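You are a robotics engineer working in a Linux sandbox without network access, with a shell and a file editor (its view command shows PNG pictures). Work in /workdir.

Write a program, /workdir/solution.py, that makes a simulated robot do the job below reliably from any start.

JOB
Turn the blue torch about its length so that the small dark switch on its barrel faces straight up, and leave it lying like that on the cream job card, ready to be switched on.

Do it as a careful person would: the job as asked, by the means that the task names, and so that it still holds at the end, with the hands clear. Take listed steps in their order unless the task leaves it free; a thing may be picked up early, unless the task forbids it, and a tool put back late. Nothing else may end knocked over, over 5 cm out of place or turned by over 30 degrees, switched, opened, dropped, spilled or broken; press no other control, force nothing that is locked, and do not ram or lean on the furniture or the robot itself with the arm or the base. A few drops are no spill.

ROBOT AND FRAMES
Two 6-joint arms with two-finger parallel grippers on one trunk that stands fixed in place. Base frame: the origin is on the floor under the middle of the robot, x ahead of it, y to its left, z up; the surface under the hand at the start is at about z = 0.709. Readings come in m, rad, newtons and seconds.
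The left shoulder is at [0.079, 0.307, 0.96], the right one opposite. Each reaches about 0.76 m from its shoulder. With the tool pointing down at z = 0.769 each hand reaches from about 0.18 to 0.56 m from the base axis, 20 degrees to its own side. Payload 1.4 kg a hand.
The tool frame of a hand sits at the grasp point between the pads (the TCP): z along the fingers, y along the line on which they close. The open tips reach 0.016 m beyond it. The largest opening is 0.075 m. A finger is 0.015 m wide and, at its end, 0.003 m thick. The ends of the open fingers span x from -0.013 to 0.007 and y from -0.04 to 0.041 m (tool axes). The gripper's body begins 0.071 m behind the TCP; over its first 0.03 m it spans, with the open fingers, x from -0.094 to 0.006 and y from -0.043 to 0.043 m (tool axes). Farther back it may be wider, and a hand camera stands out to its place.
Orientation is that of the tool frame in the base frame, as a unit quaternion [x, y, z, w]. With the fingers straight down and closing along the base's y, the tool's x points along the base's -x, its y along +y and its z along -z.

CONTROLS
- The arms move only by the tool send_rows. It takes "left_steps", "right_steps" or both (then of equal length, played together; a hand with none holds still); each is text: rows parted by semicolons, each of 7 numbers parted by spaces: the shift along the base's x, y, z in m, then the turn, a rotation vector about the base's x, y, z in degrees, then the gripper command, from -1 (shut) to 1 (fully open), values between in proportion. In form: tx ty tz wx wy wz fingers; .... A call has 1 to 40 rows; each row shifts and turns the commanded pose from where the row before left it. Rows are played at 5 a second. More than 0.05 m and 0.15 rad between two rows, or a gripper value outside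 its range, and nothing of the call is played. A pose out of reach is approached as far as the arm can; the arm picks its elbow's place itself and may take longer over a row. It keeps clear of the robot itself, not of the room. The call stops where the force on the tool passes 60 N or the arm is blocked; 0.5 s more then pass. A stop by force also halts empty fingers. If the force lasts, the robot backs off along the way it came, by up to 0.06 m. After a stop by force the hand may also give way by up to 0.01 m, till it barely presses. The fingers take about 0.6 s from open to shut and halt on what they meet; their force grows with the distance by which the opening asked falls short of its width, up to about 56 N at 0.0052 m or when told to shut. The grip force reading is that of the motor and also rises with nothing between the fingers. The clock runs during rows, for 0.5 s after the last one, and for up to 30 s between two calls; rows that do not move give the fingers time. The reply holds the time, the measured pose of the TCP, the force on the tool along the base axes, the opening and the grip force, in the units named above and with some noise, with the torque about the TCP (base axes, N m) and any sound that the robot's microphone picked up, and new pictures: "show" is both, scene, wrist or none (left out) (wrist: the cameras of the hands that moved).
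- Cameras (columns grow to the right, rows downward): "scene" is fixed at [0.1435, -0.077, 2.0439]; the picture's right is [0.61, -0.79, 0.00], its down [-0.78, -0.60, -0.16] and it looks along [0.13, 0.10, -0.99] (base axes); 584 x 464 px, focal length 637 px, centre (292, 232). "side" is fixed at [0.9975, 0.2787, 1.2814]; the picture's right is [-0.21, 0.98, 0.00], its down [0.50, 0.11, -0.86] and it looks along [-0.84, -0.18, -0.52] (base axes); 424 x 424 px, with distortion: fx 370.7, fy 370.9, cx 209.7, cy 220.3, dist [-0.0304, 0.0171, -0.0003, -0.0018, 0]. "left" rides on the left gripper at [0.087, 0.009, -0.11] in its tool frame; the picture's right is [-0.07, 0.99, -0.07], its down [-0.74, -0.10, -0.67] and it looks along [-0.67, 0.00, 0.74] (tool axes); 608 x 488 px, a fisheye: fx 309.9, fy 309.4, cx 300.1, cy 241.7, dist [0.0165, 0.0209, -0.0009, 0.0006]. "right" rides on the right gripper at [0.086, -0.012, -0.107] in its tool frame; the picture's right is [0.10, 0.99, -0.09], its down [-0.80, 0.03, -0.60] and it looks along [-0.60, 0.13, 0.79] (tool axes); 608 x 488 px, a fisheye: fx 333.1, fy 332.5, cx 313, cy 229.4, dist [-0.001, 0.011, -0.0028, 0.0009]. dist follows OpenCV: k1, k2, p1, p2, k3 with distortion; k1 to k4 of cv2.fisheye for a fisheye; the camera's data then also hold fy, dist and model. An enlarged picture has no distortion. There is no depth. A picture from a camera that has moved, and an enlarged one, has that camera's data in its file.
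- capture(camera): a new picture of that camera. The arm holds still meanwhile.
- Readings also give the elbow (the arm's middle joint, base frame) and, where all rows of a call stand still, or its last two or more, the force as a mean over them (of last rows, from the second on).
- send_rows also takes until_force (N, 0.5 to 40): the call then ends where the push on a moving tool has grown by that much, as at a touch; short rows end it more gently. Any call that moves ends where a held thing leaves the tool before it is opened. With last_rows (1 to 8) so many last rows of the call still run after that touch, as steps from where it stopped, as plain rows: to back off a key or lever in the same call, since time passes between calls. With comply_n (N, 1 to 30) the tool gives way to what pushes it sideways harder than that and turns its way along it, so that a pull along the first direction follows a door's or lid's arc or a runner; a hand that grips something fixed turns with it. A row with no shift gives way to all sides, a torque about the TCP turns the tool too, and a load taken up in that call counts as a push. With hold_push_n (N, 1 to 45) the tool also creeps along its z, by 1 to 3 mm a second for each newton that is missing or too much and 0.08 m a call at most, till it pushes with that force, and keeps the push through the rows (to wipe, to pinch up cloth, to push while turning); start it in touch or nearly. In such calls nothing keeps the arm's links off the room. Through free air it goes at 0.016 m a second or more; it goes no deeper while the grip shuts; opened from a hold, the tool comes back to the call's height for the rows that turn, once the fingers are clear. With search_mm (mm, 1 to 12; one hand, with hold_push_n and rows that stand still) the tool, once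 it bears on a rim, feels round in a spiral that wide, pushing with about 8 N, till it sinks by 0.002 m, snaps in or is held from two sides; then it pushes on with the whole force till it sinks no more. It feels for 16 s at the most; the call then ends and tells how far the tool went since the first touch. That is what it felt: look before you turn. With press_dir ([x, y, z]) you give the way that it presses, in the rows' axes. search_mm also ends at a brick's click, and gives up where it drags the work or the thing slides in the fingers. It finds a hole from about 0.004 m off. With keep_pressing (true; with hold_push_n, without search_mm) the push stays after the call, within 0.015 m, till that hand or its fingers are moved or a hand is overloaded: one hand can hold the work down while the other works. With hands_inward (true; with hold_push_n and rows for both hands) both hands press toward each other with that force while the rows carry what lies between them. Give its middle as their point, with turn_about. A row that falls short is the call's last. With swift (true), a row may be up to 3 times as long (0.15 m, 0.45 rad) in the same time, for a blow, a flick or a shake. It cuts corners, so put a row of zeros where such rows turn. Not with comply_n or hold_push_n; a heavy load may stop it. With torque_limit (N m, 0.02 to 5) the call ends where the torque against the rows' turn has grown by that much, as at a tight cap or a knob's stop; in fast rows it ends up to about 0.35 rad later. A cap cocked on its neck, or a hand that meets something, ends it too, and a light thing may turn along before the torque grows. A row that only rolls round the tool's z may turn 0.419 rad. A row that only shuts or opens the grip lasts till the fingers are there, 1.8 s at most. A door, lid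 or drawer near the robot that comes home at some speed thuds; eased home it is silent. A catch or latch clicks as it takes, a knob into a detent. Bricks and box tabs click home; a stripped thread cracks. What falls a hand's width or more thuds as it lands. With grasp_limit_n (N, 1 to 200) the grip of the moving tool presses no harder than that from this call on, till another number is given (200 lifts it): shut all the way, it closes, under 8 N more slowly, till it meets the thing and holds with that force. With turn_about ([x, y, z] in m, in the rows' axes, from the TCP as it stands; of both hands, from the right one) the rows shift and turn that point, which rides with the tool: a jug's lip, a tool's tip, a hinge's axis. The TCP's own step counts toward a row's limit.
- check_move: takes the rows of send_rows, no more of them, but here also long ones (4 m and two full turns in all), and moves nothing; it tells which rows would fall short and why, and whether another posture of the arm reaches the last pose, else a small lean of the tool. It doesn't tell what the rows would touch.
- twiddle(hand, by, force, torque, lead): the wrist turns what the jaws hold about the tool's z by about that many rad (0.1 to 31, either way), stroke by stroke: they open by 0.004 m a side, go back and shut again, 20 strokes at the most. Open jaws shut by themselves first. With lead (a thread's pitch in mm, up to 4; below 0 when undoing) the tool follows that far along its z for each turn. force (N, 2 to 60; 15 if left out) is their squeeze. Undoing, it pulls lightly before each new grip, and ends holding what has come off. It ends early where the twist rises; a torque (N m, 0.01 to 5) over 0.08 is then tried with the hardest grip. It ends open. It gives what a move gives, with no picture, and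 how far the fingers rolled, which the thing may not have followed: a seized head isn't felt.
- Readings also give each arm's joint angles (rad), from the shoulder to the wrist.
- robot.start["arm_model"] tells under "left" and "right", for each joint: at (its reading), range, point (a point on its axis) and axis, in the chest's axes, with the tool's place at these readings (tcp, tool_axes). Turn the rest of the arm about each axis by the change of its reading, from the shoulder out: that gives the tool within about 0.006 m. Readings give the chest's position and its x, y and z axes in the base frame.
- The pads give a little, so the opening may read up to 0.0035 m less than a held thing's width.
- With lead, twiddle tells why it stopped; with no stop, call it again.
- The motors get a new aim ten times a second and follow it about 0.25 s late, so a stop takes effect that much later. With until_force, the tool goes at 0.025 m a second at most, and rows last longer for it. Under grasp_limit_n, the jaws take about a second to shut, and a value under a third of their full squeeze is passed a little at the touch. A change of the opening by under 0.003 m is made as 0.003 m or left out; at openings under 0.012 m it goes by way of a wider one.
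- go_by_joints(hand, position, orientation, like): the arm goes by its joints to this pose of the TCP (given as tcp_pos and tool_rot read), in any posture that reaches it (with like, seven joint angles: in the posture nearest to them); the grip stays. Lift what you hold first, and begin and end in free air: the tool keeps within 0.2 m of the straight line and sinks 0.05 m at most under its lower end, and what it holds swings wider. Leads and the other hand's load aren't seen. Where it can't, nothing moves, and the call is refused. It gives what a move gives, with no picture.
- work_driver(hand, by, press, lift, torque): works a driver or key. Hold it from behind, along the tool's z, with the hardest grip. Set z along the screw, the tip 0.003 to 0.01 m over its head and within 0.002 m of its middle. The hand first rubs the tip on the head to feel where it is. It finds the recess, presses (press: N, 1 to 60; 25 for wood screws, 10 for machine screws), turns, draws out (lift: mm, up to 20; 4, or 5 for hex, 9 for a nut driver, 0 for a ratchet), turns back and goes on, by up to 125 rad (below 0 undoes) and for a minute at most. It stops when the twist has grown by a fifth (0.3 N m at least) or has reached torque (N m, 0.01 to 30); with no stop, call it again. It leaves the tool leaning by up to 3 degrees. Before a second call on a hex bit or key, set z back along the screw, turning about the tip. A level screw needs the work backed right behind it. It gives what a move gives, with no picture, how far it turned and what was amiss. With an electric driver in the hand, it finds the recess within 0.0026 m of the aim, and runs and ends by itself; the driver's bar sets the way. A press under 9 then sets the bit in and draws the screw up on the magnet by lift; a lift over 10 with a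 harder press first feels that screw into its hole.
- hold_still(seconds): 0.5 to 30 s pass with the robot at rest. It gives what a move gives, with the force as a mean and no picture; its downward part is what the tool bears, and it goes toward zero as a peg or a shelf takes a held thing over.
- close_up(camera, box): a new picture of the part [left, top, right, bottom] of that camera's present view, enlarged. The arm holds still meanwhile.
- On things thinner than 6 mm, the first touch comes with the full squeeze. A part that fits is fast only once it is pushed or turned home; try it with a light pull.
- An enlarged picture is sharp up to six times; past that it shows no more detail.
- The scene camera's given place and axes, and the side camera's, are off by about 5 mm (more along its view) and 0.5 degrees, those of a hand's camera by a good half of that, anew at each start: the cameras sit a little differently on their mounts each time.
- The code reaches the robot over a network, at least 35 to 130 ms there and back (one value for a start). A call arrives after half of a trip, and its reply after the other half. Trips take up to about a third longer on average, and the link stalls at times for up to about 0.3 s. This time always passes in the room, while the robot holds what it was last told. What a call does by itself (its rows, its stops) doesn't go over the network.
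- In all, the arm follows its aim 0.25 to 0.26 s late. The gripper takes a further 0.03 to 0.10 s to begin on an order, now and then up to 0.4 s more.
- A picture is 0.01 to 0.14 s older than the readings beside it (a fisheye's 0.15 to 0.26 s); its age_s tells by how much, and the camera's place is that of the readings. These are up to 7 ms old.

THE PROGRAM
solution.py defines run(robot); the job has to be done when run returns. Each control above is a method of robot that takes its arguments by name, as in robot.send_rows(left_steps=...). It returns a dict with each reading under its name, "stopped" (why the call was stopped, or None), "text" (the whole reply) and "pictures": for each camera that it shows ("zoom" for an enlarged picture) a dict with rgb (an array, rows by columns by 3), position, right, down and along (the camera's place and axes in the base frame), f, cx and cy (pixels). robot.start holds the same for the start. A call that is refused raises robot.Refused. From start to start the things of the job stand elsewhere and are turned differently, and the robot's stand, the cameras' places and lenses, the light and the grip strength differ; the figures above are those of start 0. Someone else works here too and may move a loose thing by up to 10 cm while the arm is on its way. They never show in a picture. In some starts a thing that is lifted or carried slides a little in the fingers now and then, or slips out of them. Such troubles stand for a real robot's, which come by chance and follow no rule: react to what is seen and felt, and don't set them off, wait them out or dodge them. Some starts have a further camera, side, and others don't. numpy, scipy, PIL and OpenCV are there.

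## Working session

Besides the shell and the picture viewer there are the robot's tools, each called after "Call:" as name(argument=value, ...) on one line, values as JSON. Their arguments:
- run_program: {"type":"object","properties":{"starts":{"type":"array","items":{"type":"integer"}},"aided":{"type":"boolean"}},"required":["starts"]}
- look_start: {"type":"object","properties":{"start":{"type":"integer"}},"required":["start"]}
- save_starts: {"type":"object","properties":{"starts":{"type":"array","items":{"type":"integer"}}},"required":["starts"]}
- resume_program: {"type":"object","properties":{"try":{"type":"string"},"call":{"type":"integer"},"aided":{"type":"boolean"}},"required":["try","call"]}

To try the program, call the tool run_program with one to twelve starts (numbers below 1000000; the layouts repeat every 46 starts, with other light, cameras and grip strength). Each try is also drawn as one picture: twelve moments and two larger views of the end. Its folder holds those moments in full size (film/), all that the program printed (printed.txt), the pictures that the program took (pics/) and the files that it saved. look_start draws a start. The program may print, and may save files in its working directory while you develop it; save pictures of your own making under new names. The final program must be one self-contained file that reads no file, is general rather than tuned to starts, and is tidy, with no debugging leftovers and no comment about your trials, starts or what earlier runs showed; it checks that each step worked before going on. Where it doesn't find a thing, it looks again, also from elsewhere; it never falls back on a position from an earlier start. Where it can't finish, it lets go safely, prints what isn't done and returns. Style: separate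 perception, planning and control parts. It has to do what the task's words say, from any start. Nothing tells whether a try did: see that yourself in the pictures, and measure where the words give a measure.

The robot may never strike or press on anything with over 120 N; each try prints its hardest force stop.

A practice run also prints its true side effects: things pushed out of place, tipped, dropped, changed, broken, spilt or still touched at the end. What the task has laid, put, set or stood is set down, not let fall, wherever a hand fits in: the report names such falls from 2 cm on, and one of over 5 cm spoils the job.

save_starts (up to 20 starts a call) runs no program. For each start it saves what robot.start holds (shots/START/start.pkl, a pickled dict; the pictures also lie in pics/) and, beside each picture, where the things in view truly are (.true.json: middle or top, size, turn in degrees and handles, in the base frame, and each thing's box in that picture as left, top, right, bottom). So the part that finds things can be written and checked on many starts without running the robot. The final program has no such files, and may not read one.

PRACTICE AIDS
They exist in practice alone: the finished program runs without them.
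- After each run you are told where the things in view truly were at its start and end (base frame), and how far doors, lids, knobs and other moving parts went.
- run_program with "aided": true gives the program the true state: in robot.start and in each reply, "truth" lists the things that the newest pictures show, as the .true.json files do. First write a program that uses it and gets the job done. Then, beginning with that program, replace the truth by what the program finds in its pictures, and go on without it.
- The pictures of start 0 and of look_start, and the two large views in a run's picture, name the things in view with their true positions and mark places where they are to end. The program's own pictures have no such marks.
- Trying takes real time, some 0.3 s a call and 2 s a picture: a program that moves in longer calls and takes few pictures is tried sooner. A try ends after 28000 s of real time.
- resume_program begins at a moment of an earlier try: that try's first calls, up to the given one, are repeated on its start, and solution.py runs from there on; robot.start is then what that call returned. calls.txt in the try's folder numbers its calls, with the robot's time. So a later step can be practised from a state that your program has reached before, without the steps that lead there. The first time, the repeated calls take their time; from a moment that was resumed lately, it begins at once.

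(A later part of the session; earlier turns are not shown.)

```bash
cd /workdir && ls src dev && wc -l src/* && cat src/p0_geometry.py
```

```text
dev:
a.txt
b.txt
build.sh
c.png
cam.py
crops.py
d.png
data.py
e1.py
e2.py
e3.py
ed.py
exp_base.py
exp_servo.py
fitq.py
flow.py
hooks.py
kin.py
list.py
mont.py
p.sh
pnp.pkl
pnp.py
prof.py
scene0.png
scene1.png
scene2.png
sol.py
sol_old.py
src_v1
src_v2
src_v3
src_v4
src_v5
stats.py
summ.py
t_asym.py
t_card.py
t_card2.py
t_ch.py
t_det.py
t_det2.py
t_drift.py
t_fall.py
t_far.py
t_find.py
t_fz.py
t_gap.py
t_id.py
t_id2.py
t_id3.py
t_id4.py
t_k.py
t_lag.py
t_lay.py
t_lean.py
t_moves.py
t_near.py
t_pick.py
t_plan.py
t_rel.py
t_room.py
t_slide.py
t_sw.py
t_teal.py
t_tune.py
t_views.py
t_whole.py
t_whole2.py
t_zoom.py
tf.py
tune_body.py
viz.py
x_bal.py
x_chock.py
x_id.py
x_id2.py
x_id3.py
x_room.py
x_tune.py
x_two.py

src:
p0_geometry.py
p1_perception.py
p2_planning.py
p3_control.py
p4_job.py
  127 src/p0_geometry.py
  593 src/p1_perception.py
  312 src/p2_planning.py
  163 src/p3_control.py
  363 src/p4_job.py
 1558 total
"""Lay the blue torch on the cream job card with its switch on top."""

from collections import Counter
from contextlib import suppress
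from dataclasses import dataclass, replace

import cv2
import numpy as np
from scipy import ndimage
from scipy.optimize import least_squares
from scipy.spatial.transform import Rotation

# ======================================================================
# Geometry. Poses are 4 x 4 matrices; most functions take stacks of them.
# ======================================================================

DEG = np.pi / 180
X, Y, Z = np.eye(3)
SIDES = {"left": 1, "right": -1}
REAL_JOINTS = [0, 1, 3, 4, 5, 6]
FINGERS_DOWN = np.diag([-1.0, 1.0, -1.0, 1.0])
TIP_REACH = 0.016
FULL_OPENING = 0.075


def wrap(angle):
    return (angle + np.pi) % (2 * np.pi) - np.pi


def norm(vectors):
    return np.linalg.norm(vectors, axis=-1)


def unit(vectors):
    return vectors / (norm(vectors)[..., None] + 1e-12)


def angle_about(axis, start, end):
    """Signed angle from start to end, seen along axis."""
    along = (start * end).sum(-1) - (start @ axis) * (end @ axis)
    return np.arctan2(np.cross(start, end) @ axis, along)


def shift(x=0.0, y=0.0, z=0.0):
    offset = np.stack(np.broadcast_arrays(x, y, z), -1)
    pose = np.tile(np.eye(4), offset.shape[:-1] + (1, 1))
    pose[..., :3, 3] = offset
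    return pose


def turn(axis, angle, point=(0.0, 0.0, 0.0)):
    x, y, z = axis
    twist = np.array([[0, -z, y, 0], [z, 0, -x, 0], [-y, x, 0, 0], [0, 0, 0, 0.0]])
    twist[:3, 3] = -twist[:3, :3] @ point
    angle = np.asarray(angle)[..., None, None]
    return np.eye(4) + np.sin(angle) * twist + (1 - np.cos(angle)) * (twist @ twist)


def make_pose(position, rotation):
    pose = np.eye(4)
    pose[:3, :3], pose[:3, 3] = rotation.as_matrix(), position
    return pose


def apply(pose, points):
    return points @ np.swapaxes(pose[..., :3, :3], -1, -2) + pose[..., None, :3, 3]


class Arm:
    """Kinematics of one arm: a swivel, three parallel hinges and a two-axis wrist."""

    def __init__(self, start, side):
        model = start["arm_model"][side]
        chest = np.array(start["chest position"])
        self.side = side
        self.zero = np.array(model["at"])[REAL_JOINTS]
        self.limits = np.array(model["range"])[REAL_JOINTS]
        self.axes = unit(np.array(model["axis"])[REAL_JOINTS])
        self.points = np.array(model["point"])[REAL_JOINTS] + chest
        self.tool = make_pose(model["tcp"] + chest, Rotation.from_matrix(np.transpose(model["tool_axes"])))
        self.wrist = self.points[4] + self.axes[4] * ((self.points[5] - self.points[4]) @ self.axes[4])

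    def pose(self, joints):
        pose = self.tool
        for i in reversed(range(6)):
            pose = turn(self.axes[i], joints[..., i] - self.zero[i], self.points[i]) @ pose
        return pose

    def jacobian(self, joints, point=(0.0, 0.0, 0.0)):
        """How a point, given in the tool frame, moves with each joint."""
        return apply(self.pose(joints + 1e-4 * np.eye(6)) - self.pose(joints), np.array([point]))[:, 0].T / 1e-4

    def _in_plane(self, vectors):
        """Vectors as complex numbers that the hinges turn by a phase."""
        return vectors @ Z + 1j * (vectors @ np.cross(self.axes[1], Z))

    def _bend_at_zero(self):
        upper, fore = self._in_plane(np.diff(self.points[1:4], axis=0))
        return np.angle(fore / upper)

    def solve(self, pose):
        """Elbow-up joint angles for a tool pose; slack() tells whether they are usable."""
        axes, points = self.axes, self.points
        motion = pose @ np.linalg.inv(self.tool)
        wrist = apply(motion, self.wrist[None])[..., 0, :]
        swivel = angle_about(axes[0], self.wrist - points[0], wrist - points[0])
        motion = turn(axes[0], -swivel, points[0]) @ motion
        wrist = apply(motion, self.wrist[None])[..., 0, :]
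        last_axis = motion[..., :3, :3] @ axes[5]
        pitch = np.angle(self._in_plane(last_axis) / self._in_plane(axes[5]))
        upper, fore = self._in_plane(np.diff(points[1:4], axis=0))
        span = self._in_plane(wrist - points[1]) - self._in_plane(self.wrist - points[3]) * np.exp(1j * pitch)
        cosine = (abs(span) ** 2 - abs(upper) ** 2 - abs(fore) ** 2) / (2 * abs(upper * fore))
        elbow = np.arccos(np.clip(cosine, -1, 1)) - self._bend_at_zero()
        shoulder = np.angle(span / (upper + fore * np.exp(1j * elbow)))
        motion = turn(axes[1], -pitch) @ motion
        sway = angle_about(axes[4], axes[5], motion[..., :3, :3] @ axes[5])
        motion = turn(axes[4], -sway) @ motion
        spin = angle_about(axes[5], axes[4], motion[..., :3, :3] @ axes[4])
        return self.zero + np.stack([swivel, shoulder, elbow, pitch - shoulder - elbow, sway, spin], -1)

    def slack(self, joints):
        """Angle left before a joint meets its end or the elbow is all but straight."""
        to_ends = np.minimum(joints - self.limits[:, 0], self.limits[:, 1] - joints).min(-1)
        return np.minimum(to_ends, joints[..., 2] - self.zero[2] + self._bend_at_zero() - 0.2)
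```

```bash
cd /workdir && cat src/p4_job.py
```

```text
# ======================================================================
# The job
# ======================================================================

SURVEY_VIEWS = 6
MOST_ROUNDS = MOST_CHOCKS + 30
MOST_SETBACKS_IN_A_ROW = 9
CRAMPED_REACH = 0.26
ROLL_TOLERANCE = FLAT / 4
SETTLING_TIME = 20


class Job:
    def __init__(self, robot):
        self.robot = robot
        arms = {side: Arm(robot.start, side) for side in SIDES}
        self.survey = Survey(arms, min(arm.tool[2, 3] for arm in arms.values()) - 0.22)
        self.history = History()
        self.hands = {side: Hand(robot, Planner(arm, self.survey, self.history)) for side, arm in arms.items()}
        self.fixed_cameras = [camera for camera in ("scene", "side") if camera in robot.start["pictures"]]
        self.calibrated, self.handicaps = set(), Counter()
        self.hand = self.hands["right"]
        self.torch = self.card = self.overview = None
        self.switch_seen = False

    # ---- looking

    def view(self, camera, reply=None):
        picture = (reply or self.robot.capture(camera=camera))["pictures"][camera]
        view = View(camera, picture, self.hands[camera].joints if camera in SIDES else None)
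        view.pose = self.survey.camera_pose(view)
        return view

    def park(self):
        for hand in self.hands.values():
            if abs(hand.joints - hand.planner.lookouts()[0]).max() > 0.1:
                hand.travel(hand.planner.lookouts()[0])

    def look_around(self):
        """Views from the fixed cameras, then from one lookout after another."""
        self.park()
        self.overview = self.view("scene")
        yield self.overview
        yield from map(self.view, self.fixed_cameras[1:])
        for hand in sorted(self.hands.values(), key=lambda hand: hand.side not in self.calibrated):
            for lookout in hand.planner.lookouts():
                hand.travel(lookout)
                yield from map(self.view, [hand.side, "scene"])
            self.park()

    def first_look(self):
        """Find card, torch and obstacles well enough to choose an arm."""
        for side in SIDES:
            self.survey.add(self.view(side, self.robot.start))
        for count, view in enumerate(self.look_around(), 1):
            self.survey.add(view)
            cameras = {seen.camera for seen in self.survey.views_of("card")}
            if count >= len(self.fixed_cameras) and len(cameras) >= 2 and self.survey.thing("torch"):
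                break
        if not (self.survey.thing("card") and self.survey.thing("torch")):
            raise Setback("torch and card were not both found")
        self.adopt_survey()
        self.park()

    def look_again(self):
        torch_seen = card_seen = self.switch_seen = False
        for view in self.look_around():
            torch_seen = self.switch_seen or self.spot_torch(view) or torch_seen
            card_seen = card_seen or self.spot_card(view)
            if torch_seen and card_seen and (self.switch_seen or not self.switch_up()):
                break
        if not (torch_seen and card_seen):
            raise Setback(f"the {'card' if torch_seen else 'torch'} is not to be seen")
        self.map_obstacles()
        self.park()

    def calibrate(self, hand):
        """Learn where this hand truly is from views of the card in several postures."""
        earlier, good = [hand.joints], 0
        while good < SURVEY_VIEWS and len(earlier) <= 2 * SURVEY_VIEWS:
            card, torch = self.survey.thing("card"), self.survey.thing("torch")
            earlier.append(hand.planner.viewpoint(card, torch, earlier, 0.11 if good else 0.16))
            hand.travel(earlier[-1])
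            view = self.view(hand.side)
            useful = self.survey.add(view)
            if view in self.survey.views_of("card"):
                good += 1
            else:
                good += useful / 2
                self.survey.add(self.view("scene"))
        if good < SURVEY_VIEWS / 2:
            raise Setback(f"the {hand.side} hand's camera did not see the card")
        self.calibrated.add(hand.side)
        if len(self.calibrated) == 1:
            self.adopt_survey()
        else:
            self.look_again()

    def adopt_survey(self):
        self.card = self.survey.thing("card")
        self.note_torch(self.survey.thing("torch"), self.survey.views_of("torch"))
        self.map_obstacles()

    def map_obstacles(self):
        self.overview.pose = self.survey.camera_pose(self.overview)
        obstacles = Obstacles(self.overview, self.card, self.torch)
        for hand in self.hands.values():
            hand.planner.obstacles = obstacles

    def note_torch(self, torch, views):
        """Take a new torch pose. A switch that doesn't show is where it was reckoned to be, or else underneath."""
        evidence = sum(switch_evidence(view, torch) for view in views)
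        roll = switch_roll(evidence)
        self.switch_seen = roll is not None
        if roll is None:
            roll = self.torch.roll if self.torch else nearest_rest(np.angle(evidence @ np.exp(1j * ROLLS)))
            if np.interp(wrap(roll), ROLLS, evidence) < -0.3:
                roll = BEST_REST + np.copysign(4 * FLAT, wrap(roll - BEST_REST))
        self.torch = replace(torch, roll=wrap(roll))

    def spot_torch(self, view):
        """Find the lying torch in a view; tells whether it was there."""
        torch = track_torch(view, self.torch) if view.camera in self.calibrated else None
        torch = torch or find_torch(view, self.survey.bench, self.survey.length)
        if torch:
            eye = view.pose[:3, 3]
            lowest = self.survey.bench + RESTING_HEIGHT * torch.length
            height = np.clip(torch.centre[2], lowest - 0.003, lowest + RIM_HEIGHT)
            centre = eye + (torch.centre - eye) * (height - eye[2]) / (torch.centre[2] - eye[2])
            self.note_torch(torch, [view])
            self.torch = replace(self.torch, centre=centre)
        return torch is not None

    def spot_card(self, view):
        """Find the card in a view; tells whether it was there. Small shifts count as the robot's own doing."""
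        corners, whole = find_card(view, self.survey.bench, self.card.size, 0.08)
        found = corners is not None and norm(corners.mean(0) - self.card.centre) < 0.25
        found = found and (whole or view.camera in self.fixed_cameras)
        if found and self.card.margin(corners).min() < -0.012:
            card = replace(Card.between(corners), size=self.card.size)
        else:
            card = track_card(view, self.card) if view.camera in self.calibrated else None
        if card:
            move = np.append((card.centre - self.card.centre)[:2], wrap(2 * (card.yaw - self.card.yaw)) / 2)
            self.history.card_drift += move * (norm(move[:2]) < 0.025)
            self.card = replace(card, yaw=self.card.yaw + move[2])
        return found or card is not None

    def watch_load(self, hold):
        """Look whether the torch has slid in the fingers or the card has moved; gives the hold as it is now."""
        self.torch = reckoned = Torch.at(self.hand.pose @ np.linalg.inv(hold), self.torch.length)
        self.check_grip()
        view = self.view(self.hand.side)
        end_on = abs(unit(view.pose[:3, 3] - reckoned.centre) @ reckoned.pose()[:3, 0]) > np.cos(15 * DEG)
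        if not end_on and (torch := track_torch(view, reckoned, 0.7)):
            self.note_torch(torch, [view])
        if not self.spot_card(view):
            any(self.spot_card(self.view(camera)) for camera in self.fixed_cameras)
        return hold if self.torch.is_near(reckoned, 0.007) else np.linalg.solve(self.torch.pose(), self.hand.pose)

    def on_card(self):
        return self.history.laid_down and self.card.margin(self.torch.axis_points([0.45, 0.7])).min() > 0

    def switch_up(self):
        return abs(self.torch.roll) < ROLL_TOLERANCE

    def at_best_rest(self):
        centred = self.on_card() and self.card.margin(self.torch.axis_points([0.3])).min() > 0.015
        return centred and abs(self.torch.roll - BEST_REST) < ROLL_TOLERANCE

    # ---- handling

    def use(self, hand):
        if hand is not self.hand:
            self.park()
            self.hand = hand
        if hand.side not in self.calibrated:
            self.calibrate(hand)

    def choose_hand(self):
        """Use the hand with the best grasp. Hands that will work at the card are calibrated while it is bare."""
        def cost(hand):
            grasps = hand.planner.grasps(self.torch, self.card)
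            if not grasps:
                return 1000 + hand.planner.reach(self.torch.pose())
            if hand.side in self.calibrated:
                return grasps[0].cost + self.handicaps[hand.side] + (hand is not self.hand)
            return grasps[0].cost + (100 if self.on_card() else 4)

        if not self.calibrated:
            nearest, other = sorted(self.hands.values(), key=lambda hand: hand.planner.reach(self.card.pose()))
            self.use(nearest)
            if nearest.planner.reach(self.card.pose()) < CRAMPED_REACH:
                self.use(other)
        while (hand := min(self.hands.values(), key=cost)).side not in self.calibrated:
            self.use(hand)
        self.use(hand)

    def choose_grasp(self):
        """The best grasp that passes the robot's own check. Better ones that fail it count against the hand."""
        grasps = self.hand.planner.grasps(self.torch, self.card)
        for grasp in grasps:
            pose = self.torch.level_pose() @ grasp.pose
            if self.hand.can_reach([hover(pose), pose]):
                self.handicaps[self.hand.side] = grasp.cost - grasps[0].cost
                return grasp
        self.handicaps[self.hand.side] += 200
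        raise Setback("no grasp on the torch is within reach")

    def choose_placement(self, hold, height):
        for placement in self.hand.planner.placements(hold, self.torch, self.card, 60):
            way = line(self.torch.pose(), shift(z=height) @ placement.pose, 0.03) @ hold
            if self.hand.planner.slack(way).min() > -0.02 and self.hand.can_reach([*way, placement.pose @ hold]):
                return placement, way
        raise Setback("no place for the torch is within reach")

    def hover_over_torch(self):
        """Gives a grasp once the hand, from just above it, sees the torch lie as the grasp assumes."""
        for _ in range(4):
            grasp, expected = self.choose_grasp(), self.torch
            self.hand.travel(self.hand.planner.joints_for(hover(expected.level_pose() @ grasp.pose)))
            if not self.spot_torch(self.view(self.hand.side)):
                break
            if self.torch.is_near(expected, 0.012):
                return grasp
        raise Setback("the torch is no longer where it was")

    def pick(self):
        """Gives the hand's pose in the frame of the torch that it now holds."""
        hand, grasp, failures = self.hand, self.hover_over_torch(), self.history.failed_grasps
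        kind, diameter = (grasp.part, grasp.lean), 2 * grasp.part.radius * self.torch.length
        roomy = hand.planner.lies_open(self.torch, self.card)
        hand.open_to(diameter + (0.012 if roomy and failures[kind] % 2 == 0 else 0.003))
        clear = grasp.depth + diameter / 2
        hand.settle(raised(self.torch.level_pose() @ grasp.pose, clear + 0.012), (0.004, 0.002, 0.004))
        expected = self.torch
        if not self.spot_torch(self.view(hand.side)) or norm(self.torch.centre - expected.centre) > 0.01:
            raise Setback("the torch is not under the fingers")

        aside = 0.0025 * (0, 1, -1)[failures[kind] % 3]
        pose = raised(self.torch.level_pose() @ grasp.pose @ shift(y=aside), hand.standoff)
        failures[kind] += 1
        hand.settle(raised(pose, clear + 0.002), (0.004, 0.0008, 0.004))
        left = hand.creep(pose, -upward(pose))
        if roomy and left < grasp.depth:
            hand.back_off(left)
        if grasp.depth - left < grasp.part.least_depth:
            raise Setback("the fingers did not get down round the torch")
        hand.shut()
        if not 0.85 < hand.width / diameter < 1.05:
            self.unclasp()
            raise Setback("the fingers did not close on the torch")
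        failures[kind] -= 1
        pitch = RESTING_PITCH if self.on_card() else self.torch.pitch
        self.torch = replace(self.torch, pitch=pitch, roll=nearest_rest(self.torch.roll))
        return np.linalg.solve(self.torch.pose(), hand.pose)

    def holding(self):
        return self.hand.opening == 0 and self.hand.width > 0.1 * self.torch.length

    def check_grip(self):
        if not self.holding():
            raise Setback("the torch has left the fingers")

    def carry(self, hold):
        """Bring the torch over its placement; gives the placement and the hold."""
        hand = self.hand
        height = TURN_HEIGHT if self.on_card() else CARRY_HEIGHT
        level = self.survey.bench + RESTING_HEIGHT * self.torch.length + height
        hand.settle(shift(z=np.clip(level - self.torch.centre[2], 0.01, height)) @ hand.pose, 0.003)
        hold = self.watch_load(hold)
        for _ in range(4):
            placement, way = self.choose_placement(hold, height)
            card, carried = self.card, hold
            for pose in way:
                hand.glide(pose)
                self.check_grip()
            hold = self.watch_load(hold)
            if norm(self.card.landmarks() - card.landmarks()).max() < 0.008 and abs(hold - carried).max() < 0.1:
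                return replace(placement, pose=self.card.pose() @ np.linalg.solve(card.pose(), placement.pose)), hold
        return placement, hold

    def lay(self, placement, hold):
        self.history.rests_in_a_row += 1
        above = shift(z=0.007) @ placement.pose @ hold
        down = self.hand.planner.way_down(above)
        if self.hand.creep(above, -Z) < 0.002 and self.hand.creep(shift(*0.04 * down) @ above, down) < 0.002:
            raise Setback("the torch did not come down on the card")

    def chock(self, placement, hold, level):
        """Stand the torch's heel on the bench beside the card and slide it up against the card's edge."""
        self.history.chocks[self.hand.side, placement.edge] += 1
        self.history.rests_in_a_row = 0
        end = shift(z=level - self.survey.bench) @ placement.pose @ hold
        start = shift(*-CHOCK_RUN_UP * self.card.inward(placement.edge)) @ end
        self.hand.glide(shift(z=TURN_HEIGHT) @ start)
        self.hand.creep(shift(z=0.001) @ start, -Z)
        self.hand.drag(start, end, apply(np.linalg.inv(hold), HEEL[None] * self.torch.length)[0])

    def put_down(self, hold):
        level = self.torch.centre[2] - RESTING_HEIGHT * self.torch.length
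        placement, hold = self.carry(hold)
        if placement.edge is None:
            self.lay(placement, hold)
        else:
            self.chock(placement, hold, min(level, self.survey.bench + 0.008))
        self.torch = Torch.at(self.hand.pose @ np.linalg.inv(hold), self.torch.length)
        self.unclasp()
        self.withdraw()
        view = self.view(self.hand.side)
        self.spot_card(view)
        if not self.spot_torch(view):
            raise Setback("the torch did not stay where it was put")
        if placement.edge is not None and not self.switch_up():
            self.history.note_topple(self.torch.roll * roll_of(placement.pose) > 0)

    def unclasp(self):
        self.hand.relax()
        self.hand.open_to(self.hand.width + 0.022)

    def withdraw(self):
        """Set down what the hand still holds, and lift it clear with open fingers."""
        hand = self.hand
        if self.holding():
            hand.creep(shift(z=self.survey.bench - hand.pose[2, 3]) @ hand.pose, -Z)
            self.unclasp()
        if hand.opening < FULL_OPENING:
            hand.glide(*hand.planner.way_up(hand.pose))
            hand.open_to(FULL_OPENING)

    def do(self):
        """Gives None when the job is seen to be done, else what is missing."""
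        in_view, setbacks = False, 0
        for _ in range(MOST_ROUNDS):
            try:
                if not self.torch:
                    self.first_look()
                elif not in_view:
                    self.withdraw()
                    if self.switch_up():
                        self.robot.hold_still(seconds=SETTLING_TIME)
                    self.look_again()
                    if self.on_card() and self.switch_seen and self.switch_up():
                        return None
                if self.on_card() and self.history.spent >= (1 if self.at_best_rest() else 1.2):
                    break
                self.choose_hand()
                self.put_down(self.pick())
                in_view, setbacks = self.on_card() and not self.switch_up(), 0
            except (Setback, self.robot.Refused) as setback:
                print(f"Setback: {setback}.")
                in_view, setbacks = False, setbacks + 1
                if setbacks >= MOST_SETBACKS_IN_A_ROW:
                    break
        with suppress(Setback, self.robot.Refused):
            self.withdraw()
            self.park()
        return "the switch does not face straight up" if self.on_card() else "the torch is not lying on the card"


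def run(robot):
    problem = Job(robot).do()
    print(f"Not done: {problem}." if problem else "The torch lies on the card with its switch straight up.")
```

```bash
cd /workdir && cat src/p2_planning.py src/p3_control.py
```

```text
# ======================================================================
# Planning
# ======================================================================

# The torch rests on one of ten flats, and the switch sits over the edge between two of them. With the switch
# straight up the torch stands on an edge, and it stays there only if it is chocked: its heel, the lowest point of
# the head, stands on the bench hard by the card, and the head leans a little on the card's edge.
FLAT = 36 * DEG
BEST_REST = -FLAT / 2
HEEL = np.array([-0.26, 0, -0.132])
CHOCK_LEANS = np.array([0.1, 2.3]) * DEG
CHOCK_TAIL_LIFT = 1 * DEG
CHOCK_CROSSINGS = np.array([20, 28, 36, 43]) * DEG
CHOCK_RUN_UP = 0.014
MOST_CHOCKS = 24
MOST_RESTS = 14
MOST_CARD_DRIFT = np.array([0.033, 20 * DEG])
MOST_LEAN = 27 * DEG
CARRY_HEIGHT = RIM_HEIGHT + 0.013
TURN_HEIGHT = 0.02

# Balls that cover the hand above its fingers, in the tool frame: (x, y, z, radius). The first is the camera.
HAND_BALLS = np.array([
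    (0.09, 0, -0.125, 0.02), (0.04, 0, -0.13, 0.012), (-0.044, 0, -0.165, 0.055), (-0.044, 0, -0.24, 0.045),
    (-0.09, 0.04, -0.08, 0.02), (-0.09, -0.04, -0.08, 0.02), (-0.005, 0.04, -0.08, 0.018),
    (-0.005, -0.04, -0.08, 0.018), (-0.04, 0, -0.04, 0.02)])
SPINE = np.outer(np.array([0.08, 0.24, 0.5, 0.97]) - 0.5, X)
OPEN_TIPS = np.array([(0, 0.04, TIP_REACH), (0, -0.04, TIP_REACH)])


@dataclass(frozen=True)
class Part:
    """Where to hold the torch. Station and radius are in torch lengths; depths are of the fingertips past its axis."""
    station: float
    radius: float
    depth: float
    least_depth: float


WAIST = Part(0.46, 0.092, 0.0105, 0.003)
TAIL = Part(SWITCH_SPAN[1] + 0.1, 0.092, 0.0105, 0.003)
HEAD = Part(0.17, 0.132, 0.009, -0.005)


@dataclass
class Placement:
    """pose is the torch's. A chocked torch crosses one of the card's long edges; any other lies on a flat."""
    pose: np.ndarray
    cost: float
    edge: int | None = None


@dataclass
class Grasp:
    """pose is the hand's, in the torch's level frame; onward is the best placement that the grasp allows."""
    part: Part
    lean: float
    depth: float
    pose: np.ndarray
    cost: float
    onward: Placement


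class History:
    """What has been tried so far, and how far that has pushed the card (x, y, yaw)."""

    def __init__(self):
        self.failed_grasps, self.chocks = Counter(), Counter()
        self.card_drift = np.zeros(3)
        self.rests_in_a_row = 0
        self.chock_lean = CHOCK_LEANS.mean()

    def note_topple(self, onto_card):
        """Lean less after a chocked torch has toppled onto the card, and more after it has toppled away."""
        self.chock_lean = np.clip(self.chock_lean + (-0.25 if onto_card else 0.5) * DEG, *CHOCK_LEANS)

    @property
    def laid_down(self):
        return self.rests_in_a_row + self.chocks.total() > 0

    @property
    def spent(self):
        """How much of the allowance for attempts and for pushing the card is used up."""
        drift = np.array([norm(self.card_drift[:2]), abs(self.card_drift[2])]) / MOST_CARD_DRIFT
        return max(self.chocks.total() / MOST_CHOCKS, self.rests_in_a_row / MOST_RESTS, *drift)


def hinge(shortfall):
    return np.maximum(shortfall, 0)


def roll_of(pose):
    return np.arctan2(pose[..., 2, 1], pose[..., 2, 2])


def nearest_rest(roll):
    return BEST_REST + np.round((roll - BEST_REST) / FLAT) * FLAT


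def grid(*choices):
    return [column.ravel() for column in np.meshgrid(*choices, indexing="ij")]


def line(start, end, stride):
    """Poses at most stride metres and 3 * stride rad apart on the straight way to end, without start."""
    rotation = Rotation.from_matrix(end[:3, :3] @ start[:3, :3].T).as_rotvec()
    stretch = end[:3, 3] - start[:3, 3]
    share = np.linspace(0, 1, int(max(norm(stretch), norm(rotation) / 3) / stride) + 2)[1:]
    poses = turn(unit(rotation), share * norm(rotation)) @ start
    poses[:, :3, 3] = start[:3, 3] + np.outer(share, stretch)
    return poses


def upward(pose):
    """The way up in the plane of a hand's fingers."""
    across = pose[..., :3, 1]
    return unit(Z - across * across[..., 2:])


def raised(pose, height):
    return shift(*np.moveaxis(upward(pose) * height, -1, 0)) @ pose


def hover(pose):
    """Where the hand's camera sees the whole torch that the hand holds at pose."""
    return raised(pose, 0.055) @ shift(z=-0.025)


class Planner:
    """Chooses poses for one arm. Poses are true ones; joint angles are as the arm reads them."""

    def __init__(self, arm, survey, history):
        self.arm, self.survey, self.history = arm, survey, history
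        self.sign = SIDES[arm.side]
        self.obstacles = None
        self.random = np.random.default_rng(0)

    def joints_for(self, pose):
        return self.arm.solve(pose) - self.survey.joint_offsets(self.arm.side)

    def pose_at(self, joints):
        return self.arm.pose(joints + self.survey.joint_offsets(self.arm.side))

    def slack(self, pose):
        joints = self.arm.solve(pose)
        return np.minimum(self.arm.slack(joints - self.survey.joint_offsets(self.arm.side)),
                          self.arm.slack(joints) + 0.15)

    def room(self, pose):
        """Least distance of the hand from the bench and the robot itself."""
        centres = apply(pose, HAND_BALLS[:, :3])
        x, y, z = np.moveaxis(centres, -1, 0)
        base = self.arm.points[0]
        beam = np.maximum(x - base[0] - 0.095, z - self.arm.points[1, 2] + 0.095)
        shoulder = np.hypot(x - base[0], y - base[1]) - 0.07
        return (np.min([z - self.survey.bench, beam, shoulder, x - base[0]], axis=0) - HAND_BALLS[:, 3]).min(-1)

    def clearance(self, pose):
        """Least distance of the hand from what may stand on the bench."""
        return (self.obstacles.distance(apply(pose, HAND_BALLS[:, :3])) - HAND_BALLS[:, 3]).min(-1)

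    def free_air(self, pose):
        """Least distance of hand and open fingers from anything, wherever on the bench the torch may lie."""
        tips = apply(pose, OPEN_TIPS)
        under_tips = np.minimum(self.obstacles.distance(tips), tips[..., 2] - self.survey.bench - 0.06)
        return np.min([self.room(pose), self.clearance(pose), under_tips.min(-1)], axis=0)

    def effort(self, pose):
        """Cost of working at a pose and above it; infinite where the arm can't."""
        slack = np.min([self.slack(stop) for stop in (pose, hover(pose), shift(z=CARRY_HEIGHT) @ pose)], axis=0)
        room = np.minimum(self.room(pose), self.room(hover(pose)))
        cost = 6 * hinge(0.25 - slack) + 120 * hinge(0.015 - self.clearance(pose)) + 100 * hinge(0.025 - room)
        return np.where((slack > 0.015) & (room > 0.006), cost, np.inf)

    def route(self, start, end):
        """Joint waypoints on a short curve to end that keeps clear of things."""
        if self.obstacles is None:
            return [end]
        bulges = self.random.normal(size=(200, 6)) * np.outer(np.linspace(0, 1, 200), [0.1, 0.4, 0.4, 0.4, 0.1, 0])
        share = np.linspace(0, 1, 25)[:, None, None]
        joints = start + share * (end - start) + 4 * share * (1 - share) * bulges
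        danger = 300 * hinge(0.045 - self.free_air(self.pose_at(joints))) + 100 * hinge(0.03 - self.arm.slack(joints))
        costs = (norm(np.diff(joints, axis=0)) * (1 + danger[1:] ** 2)).sum(0)
        return joints[1:, costs.argmin()]

    def reach(self, pose):
        return norm((pose[:3, 3] - self.arm.points[0])[:2])

    def _inward(self, pose):
        return unit((self.arm.points[0] - pose[:3, 3]) * [1, 1, 0])

    def way_down(self, pose):
        """The direction in which to aim the soft arm so that it presses straight down when it meets the bench."""
        return unit(np.clip(2.5 * self.reach(pose) - 0.5, 0, 0.9) * self._inward(pose) - Z)

    def way_up(self, pose):
        """Poses that take the fingers off the torch, drawn back toward the shoulder where the arm is too short."""
        pulls = shift(*np.outer(self._inward(pose), np.arange(0, 0.04, 0.004)))
        options = pulls @ np.array([raised(pose, 0.03), hover(pose)])[:, None]
        return options[[0, 1], np.minimum(self.slack(options), 0).argmax(1)]

    def _about_base(self, radius, bearing, height, pitch, lean=0.0, spin=0.0):
        base = shift(*self.arm.points[0, :2]) @ turn(Z, bearing) @ shift(radius, 0, height)
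        return base @ turn(Y, -pitch) @ turn(X, lean) @ turn(Z, spin) @ FINGERS_DOWN

    def lookouts(self):
        """High postures near the shoulder from which the hand's camera sweeps the bench; the first is for parking."""
        radius, bearing, rise, pitch = np.transpose([
            (0.21, 23, 0.04, 0), (0.3, -25, 0.1, 30), (0.25, -35, 0.06, 8), (0.26, -65, 0.08, 15)])
        height = self.arm.points[1, 2] + rise
        return self.arm.solve(self._about_base(radius, self.sign * bearing * DEG, height, pitch * DEG))

    def viewpoint(self, card, torch, earlier, least_height):
        """Joint angles, unlike the earlier ones, at which the hand's camera sees the card and if it can the torch."""
        toward = angle_about(Z, X, card.centre - self.arm.points[0])
        low = [0.2, toward - 0.6, self.survey.bench + least_height, -0.2, -0.55, -1.5]
        high = [0.6, toward + 0.6, self.survey.bench + 0.32, 1.0, 0.55, 1.5]
        poses = self._about_base(*self.random.uniform(low, high, (20000, 6)).T)
        outward = self.sign * poses[:, 1, 3]
        safe = (self.slack(poses) > 0.12) & (self.free_air(poses) > 0.04) & (outward > -0.12) & (outward < 0.38)
        poses = np.concatenate([poses[safe], self.pose_at(self.lookouts())])
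        joints = self.joints_for(poses)
        novelty = np.min([norm(joints - other) for other in earlier], axis=0)
        framing = 12 * np.minimum(self._view_margin(poses, card.landmarks()), least_height)
        framing += 0.5 * (self._view_margin(poses, torch.landmarks()) > 0.12)
        return joints[np.argmax(np.minimum(novelty, 1.5) + framing - 4 * norm(poses[:, :3, 3] - card.centre))]

    @staticmethod
    def _view_margin(poses, points):
        """Least angle by which points stay inside the hand camera's picture and clear of the gripper."""
        x, y, z = np.moveaxis(unit(apply(np.linalg.inv(poses), points) - HAND_BALLS[0, :3]), -1, 0)
        down, aside = np.arctan2(-x, z), abs(np.arcsin(y))
        past_gripper = np.maximum(0.6 - down, aside - 0.75 * down + 0.1)
        return np.min([down + 0.02, 0.8 - aside, past_gripper], axis=0).min(-1)

    def lies_open(self, torch, card):
        """Whether no tray's wall can be in the fingers' way."""
        barrel = torch.axis_points([WAIST.station, TAIL.station])
        return card.margin(barrel).min() > 0 or self.obstacles.free_radius(barrel).min() > 0.04

    def grasps(self, torch, card):
        """Grasps from which the torch can be put down again, best first.

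        Leaning by half a flat at taking and the other way at putting down rolls the torch on by one flat.
        Beside a wall only upright fingers fit round the barrel, and only leaning ones get at the head.
        """
        torch = replace(torch, roll=nearest_rest(torch.roll))
        if self.lies_open(torch, card):
            barrel_costs, head_costs = (0, 0.3), (14, 14)
        else:
            barrel_costs, head_costs = (0, 22), (26, 14)
        flip, pitch = grid([0, np.pi], np.arange(-10, 56, 4) * DEG)
        grasps = []
        for lean in (0, -FLAT / 2, FLAT / 2):
            switch_at_finger = abs(np.cos(torch.roll - lean)) < np.sin(42 * DEG)
            for part, part_costs in ((TAIL if switch_at_finger else WAIST, barrel_costs), (HEAD, head_costs)):
                depth = part.depth - 0.01 * abs(lean)
                poses = (shift((part.station - 0.5) * torch.length) @ turn(X, lean) @ turn(Z, flip) @ turn(Y, -pitch)
                         @ FINGERS_DOWN @ shift(z=depth / np.cos(pitch) - TIP_REACH))
                costs = self.effort(torch.level_pose() @ poses) + flip / 2 + abs(pitch - 18 * DEG)
                costs += part_costs[lean != 0] + 5 * self.history.failed_grasps[part, lean]
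                for pose, cost in zip(poses[np.isfinite(costs)], costs[np.isfinite(costs)]):
                    for onward in self.placements(turn(X, -torch.roll) @ pose, torch, card, 1):
                        grasps.append(Grasp(part, lean, depth, pose, cost + onward.cost, onward))
        return sorted(grasps, key=lambda grasp: grasp.cost)

    def placements(self, hold, torch, card, count):
        """So many of the best ways to put the torch down. hold is the hand's pose in the torch's frame."""
        upright = -angle_about(X, Z, -hold[:3, 2])
        options = [self._rests(upright, torch, card)]
        if abs(upright) < MOST_LEAN and self.history.laid_down and self.history.spent < 1:
            options.append(self._chocks(upright, torch, card))
        poses, costs, edges = map(np.concatenate, zip(*options))
        roll = roll_of(poses)
        next_grasp = poses @ turn(X, np.copysign(FLAT / 2, roll) - roll + upright) @ hold
        swing = abs(angle_about(Z, torch.pose()[:3, 0], poses[:, :3, 0]))
        costs += np.where(swing < 100 * DEG, 0.3 * swing, np.inf) + 25 * norm((poses[:, :3, 3] - card.centre)[:, :2])
        costs += self.effort(poses @ hold) + np.minimum(self.effort(next_grasp) / 2, 3)
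        costs += 300 * hinge(0.025 - self.obstacles.free_radius(apply(poses, SPINE * torch.length))).sum(-1)
        return [Placement(poses[i], costs[i], edges[i]) for i in np.argsort(costs)[:count] if np.isfinite(costs[i])]

    def _rests(self, upright, torch, card):
        """Poses on a flat: on the card or, for the other arm to go on from, between the arms."""
        rests = nearest_rest(upright) + FLAT * np.array([-1, 0, 1])
        along, aside = grid(np.array([-0.22, -0.15, -0.09, -0.04, 0.05]) * torch.length, [0, -0.02, 0.02])
        roll, swing = grid(rests[abs(rests - upright) < MOST_LEAN], np.arange(-90, 91, 10) * DEG)
        heading = turn(Z, torch.yaw + swing)
        on_card = shift(*card.centre) @ heading @ shift(along, aside)[:, None]
        between_arms = shift(*grid([0.35, 0.5], [-0.08, -0.02]), card.centre[2])[:, None] @ heading
        poses = (np.concatenate([on_card, between_arms]) @ shift(z=RESTING_HEIGHT * torch.length)
                 @ turn(Y, RESTING_PITCH) @ turn(X, roll))
        overhang = hinge(0.012 - card.margin(apply(poses, SPINE * torch.length)))
        wanted = BEST_REST if self.history.spent >= 1 else 0
        costs = 20 + np.minimum(overhang @ [10, 150, 900, 100], 40) + 12 * abs(wrap(roll - wanted)) / FLAT
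        return poses.reshape(-1, 4, 4), costs.ravel(), np.full(costs.size, None)

    def _chocks(self, upright, torch, card):
        """Poses with the switch up, the heel at an edge of the card and the barrel over the card."""
        edge, way, crossing, along = grid([-1, 1], [-1, 1], CHOCK_CROSSINGS, [-0.025, -0.012, 0, 0.012])
        heel = HEEL * torch.length
        across = -card.size[1] / 2 - heel[0] * np.sin(crossing)
        poses = (card.pose() @ turn(Z, edge * np.pi / 2) @ shift(across, way * along, RESTING_HEIGHT * torch.length)
                 @ turn(Z, way * (np.pi / 2 - crossing)) @ turn(Y, RESTING_PITCH)
                 @ turn(Y, -CHOCK_TAIL_LIFT, heel) @ turn(X, way * self.history.chock_lean, heel))
        from_corner = card.size[0] / 2 - abs(along + heel[0] * np.cos(crossing))
        drift = self.history.card_drift
        drifted = np.column_stack([card.inward(edge)[:, :2] @ drift[:2], way * drift[2]]) / MOST_CARD_DRIFT
        costs = drifted @ [3, 2] + 0.3 * np.array([self.history.chocks[self.arm.side, index] for index in edge])
        costs += 100 * abs(across) + 8 * (abs(upright) > FLAT / 3)
        return poses, np.where(from_corner > 0.01, costs, np.inf), edge


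# ======================================================================
# Control
# ======================================================================

GRIP_FORCE = 40
JOINT_FRICTION = np.array([0.1, 0.65, 0.4, 0.2, 0.25, 0.15]) * DEG
JOINT_STIFFNESS = np.array([80, 80, 80, 10, 10, 10])
FRICTION_ONSET = 0.6 * DEG
TRIM_GAIN = 0.6
MOST_TRIM = 3.5 * DEG
CREEP_STEP = 0.004
DRAG_STEP = 0.0015
DRAG_FORCE = 3
TOUCH_FORCE = 5


class Setback(Exception):
    """A step did not work; the job looks again and retries."""


class Hand:
    """Moves one arm.

    Its soft joints stop short of their aim. So each is aimed ahead in the way it is heading,
    and a trim takes up what the tool still misses its goal by.
    """

    def __init__(self, robot, planner):
        self.robot, self.planner = robot, planner
        self.arm, self.side = planner.arm, planner.arm.side
        self.opening, self.heading = FULL_OPENING, np.zeros(6)
        self.standoff = 0.0
        self._read(robot.start)
        self._aim_where_it_is()

    @property
    def pose(self):
        return self.planner.pose_at(self.joints)

    @property
    def miss(self):
        return (self.planner.pose_at(self.goal) - self.pose)[:3, 3]

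    def _read(self, reply):
        rotation = Rotation.from_quat(reply[f"{self.side}_tool_rot"])
        self.joints = self.arm.solve(make_pose(reply[f"{self.side}_tcp_pos"], rotation))
        self.width = reply[f"{self.side}_grip_width"]
        self.support = reply[f"{self.side}_ft_force"][2]

    def _aim_where_it_is(self):
        self.goal, self.trim = self.joints, np.zeros(6)
        self.aim = self.arm.pose(self.joints + JOINT_FRICTION * self.heading)

    def _rows(self, aims):
        aims = np.array([self.aim, *aims])
        rotations = Rotation.from_matrix(aims[:, :3, :3])
        turns = (rotations[1:] * rotations[:-1].inv()).as_rotvec(degrees=True)
        fingers = np.full(len(turns), 2 * self.opening / FULL_OPENING - 1)
        rows = np.column_stack([np.diff(aims[:, :3, 3], axis=0), turns, fingers])
        return {f"{self.side}_steps": "; ".join(" ".join(f"{value:.6f}" for value in row) for row in rows)}

    def _send(self, aims, **options):
        for first in range(0, len(aims), 40):
            batch = aims[first:first + 40]
            reply = self.robot.send_rows(**self._rows(batch), **options)
            self._read(reply)
            self.aim = batch[-1]
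            if reply["stopped"]:
                self.heading = np.zeros(6)
                self._aim_where_it_is()
                raise Setback(f"the {self.side} arm stopped: {reply['stopped']}")

    def _follow(self, waypoints, pace, trim):
        """Ease through joint waypoints at about pace rad a row while the trim changes to the given one."""
        waypoints = np.vstack([self.goal, waypoints])
        distance = np.append(0, np.cumsum(abs(np.diff(waypoints, axis=0)).max(1) + 1e-6))
        aims = [self.aim]
        for share in np.sin(np.linspace(0, np.pi / 2, int(distance[-1] / pace) + 3)[1:]) ** 2:
            joints = np.array([np.interp(share * distance[-1], distance, angles) for angles in waypoints.T])
            self.heading = np.clip(self.heading + (joints - self.goal) / FRICTION_ONSET, -1, 1)
            self.goal = joints
            ahead = JOINT_FRICTION * self.heading + self.trim + share * (trim - self.trim)
            aims.extend(line(aims[-1], self.arm.pose(np.clip(joints + ahead, *self.arm.limits.T)), 0.045))
        self.trim = trim
        self._send([*aims[1:], aims[-1]])

    def can_reach(self, poses):
        reply = self.robot.check_move(**self._rows(self.arm.pose(self.planner.joints_for(np.array(poses)))))
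        return f"{self.side} hand would fall short" not in reply

    def travel(self, joints):
        self._follow(self.planner.route(self.goal, joints), 0.085, np.zeros(6))
        miss = norm(self.miss)
        self._aim_where_it_is()
        if miss > 0.05:
            raise Setback(f"the {self.side} arm did not get where it was sent")

    def glide(self, *poses):
        poses = np.array(poses)
        if self.planner.slack(poses).min() < -0.05:
            raise Setback(f"the {self.side} arm can't follow its path")
        trim = self.trim + TRIM_GAIN * np.linalg.pinv(self.arm.jacobian(self.goal)) @ self.miss
        self._follow(self.planner.joints_for(poses), 0.04, np.clip(trim, -MOST_TRIM, MOST_TRIM))

    def settle(self, pose, tolerance):
        """Go to a pose till the miss along each of the tool's axes is within tolerance."""
        for _ in range(6):
            self.glide(pose)
            if (abs(self.miss @ pose[:3, :3]) < tolerance).all():
                return

    def creep(self, pose, direction):
        """Go to a pose along a direction in short steps; gives the distance left where something holds the hand up."""
        def left():
            return (pose - self.pose)[:3, 3] @ direction

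        def strain():
            return (self.aim - self.arm.pose(self.joints + JOINT_FRICTION * self.heading))[:3, 3] @ direction

        most_strain = 0.004 + 0.03 * self.planner.reach(pose) ** 2
        asked, strains = left(), [strain()]
        for _ in range(int(asked / CREEP_STEP) + 6):
            asked = max(asked - CREEP_STEP, 0)
            self.glide(shift(*(-asked * direction)) @ pose)
            held_up = left() - asked > 0.002 and strain() - np.median(strains) > most_strain
            if held_up or left() < 0.0015:
                break
            strains.append(strain())
        return left()

    def drag(self, start, end, point):
        """Press a point of the load, given in the tool frame, on the bench and slide it along."""
        way = unit((end - start)[:3, 3])
        trim = self.trim + DRAG_FORCE * (0.3 * way - Z) @ self.arm.jacobian(self.goal, point) / JOINT_STIFFNESS
        for pose in [start, *line(start, end, DRAG_STEP)]:
            self._follow([self.planner.joints_for(pose)], 0.04, trim)
            lag = apply(pose - self.pose, point[None])[0]
            if (end - pose)[:3, 3] @ way + lag @ way < 0:
                break
            error = self.planner.joints_for(shift(z=-lag[2]) @ pose) - self.joints
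            trim = np.clip(trim + TRIM_GAIN * error, -2 * MOST_TRIM, 2 * MOST_TRIM)

    def relax(self):
        """Stop pressing on whatever the hand touches."""
        self.goal, self.heading = self.joints, np.zeros(6)
        self._follow([self.goal], 0.04, np.zeros(6))

    def back_off(self, left):
        """If the fingertips bear on the bench so far short of their goal, lift them off and stay higher from now on."""
        if self.support > TOUCH_FORCE:
            self.standoff = min(self.standoff + left + 0.002, 0.004)
            self.relax()
            self.glide(raised(self.pose, 0.002))

    def open_to(self, opening):
        self.opening = min(opening, FULL_OPENING)
        self._send([self.aim] * 2)

    def shut(self):
        self.opening = 0.0
        self._send([self.aim] * 4, grasp_limit_n=GRIP_FORCE)
```

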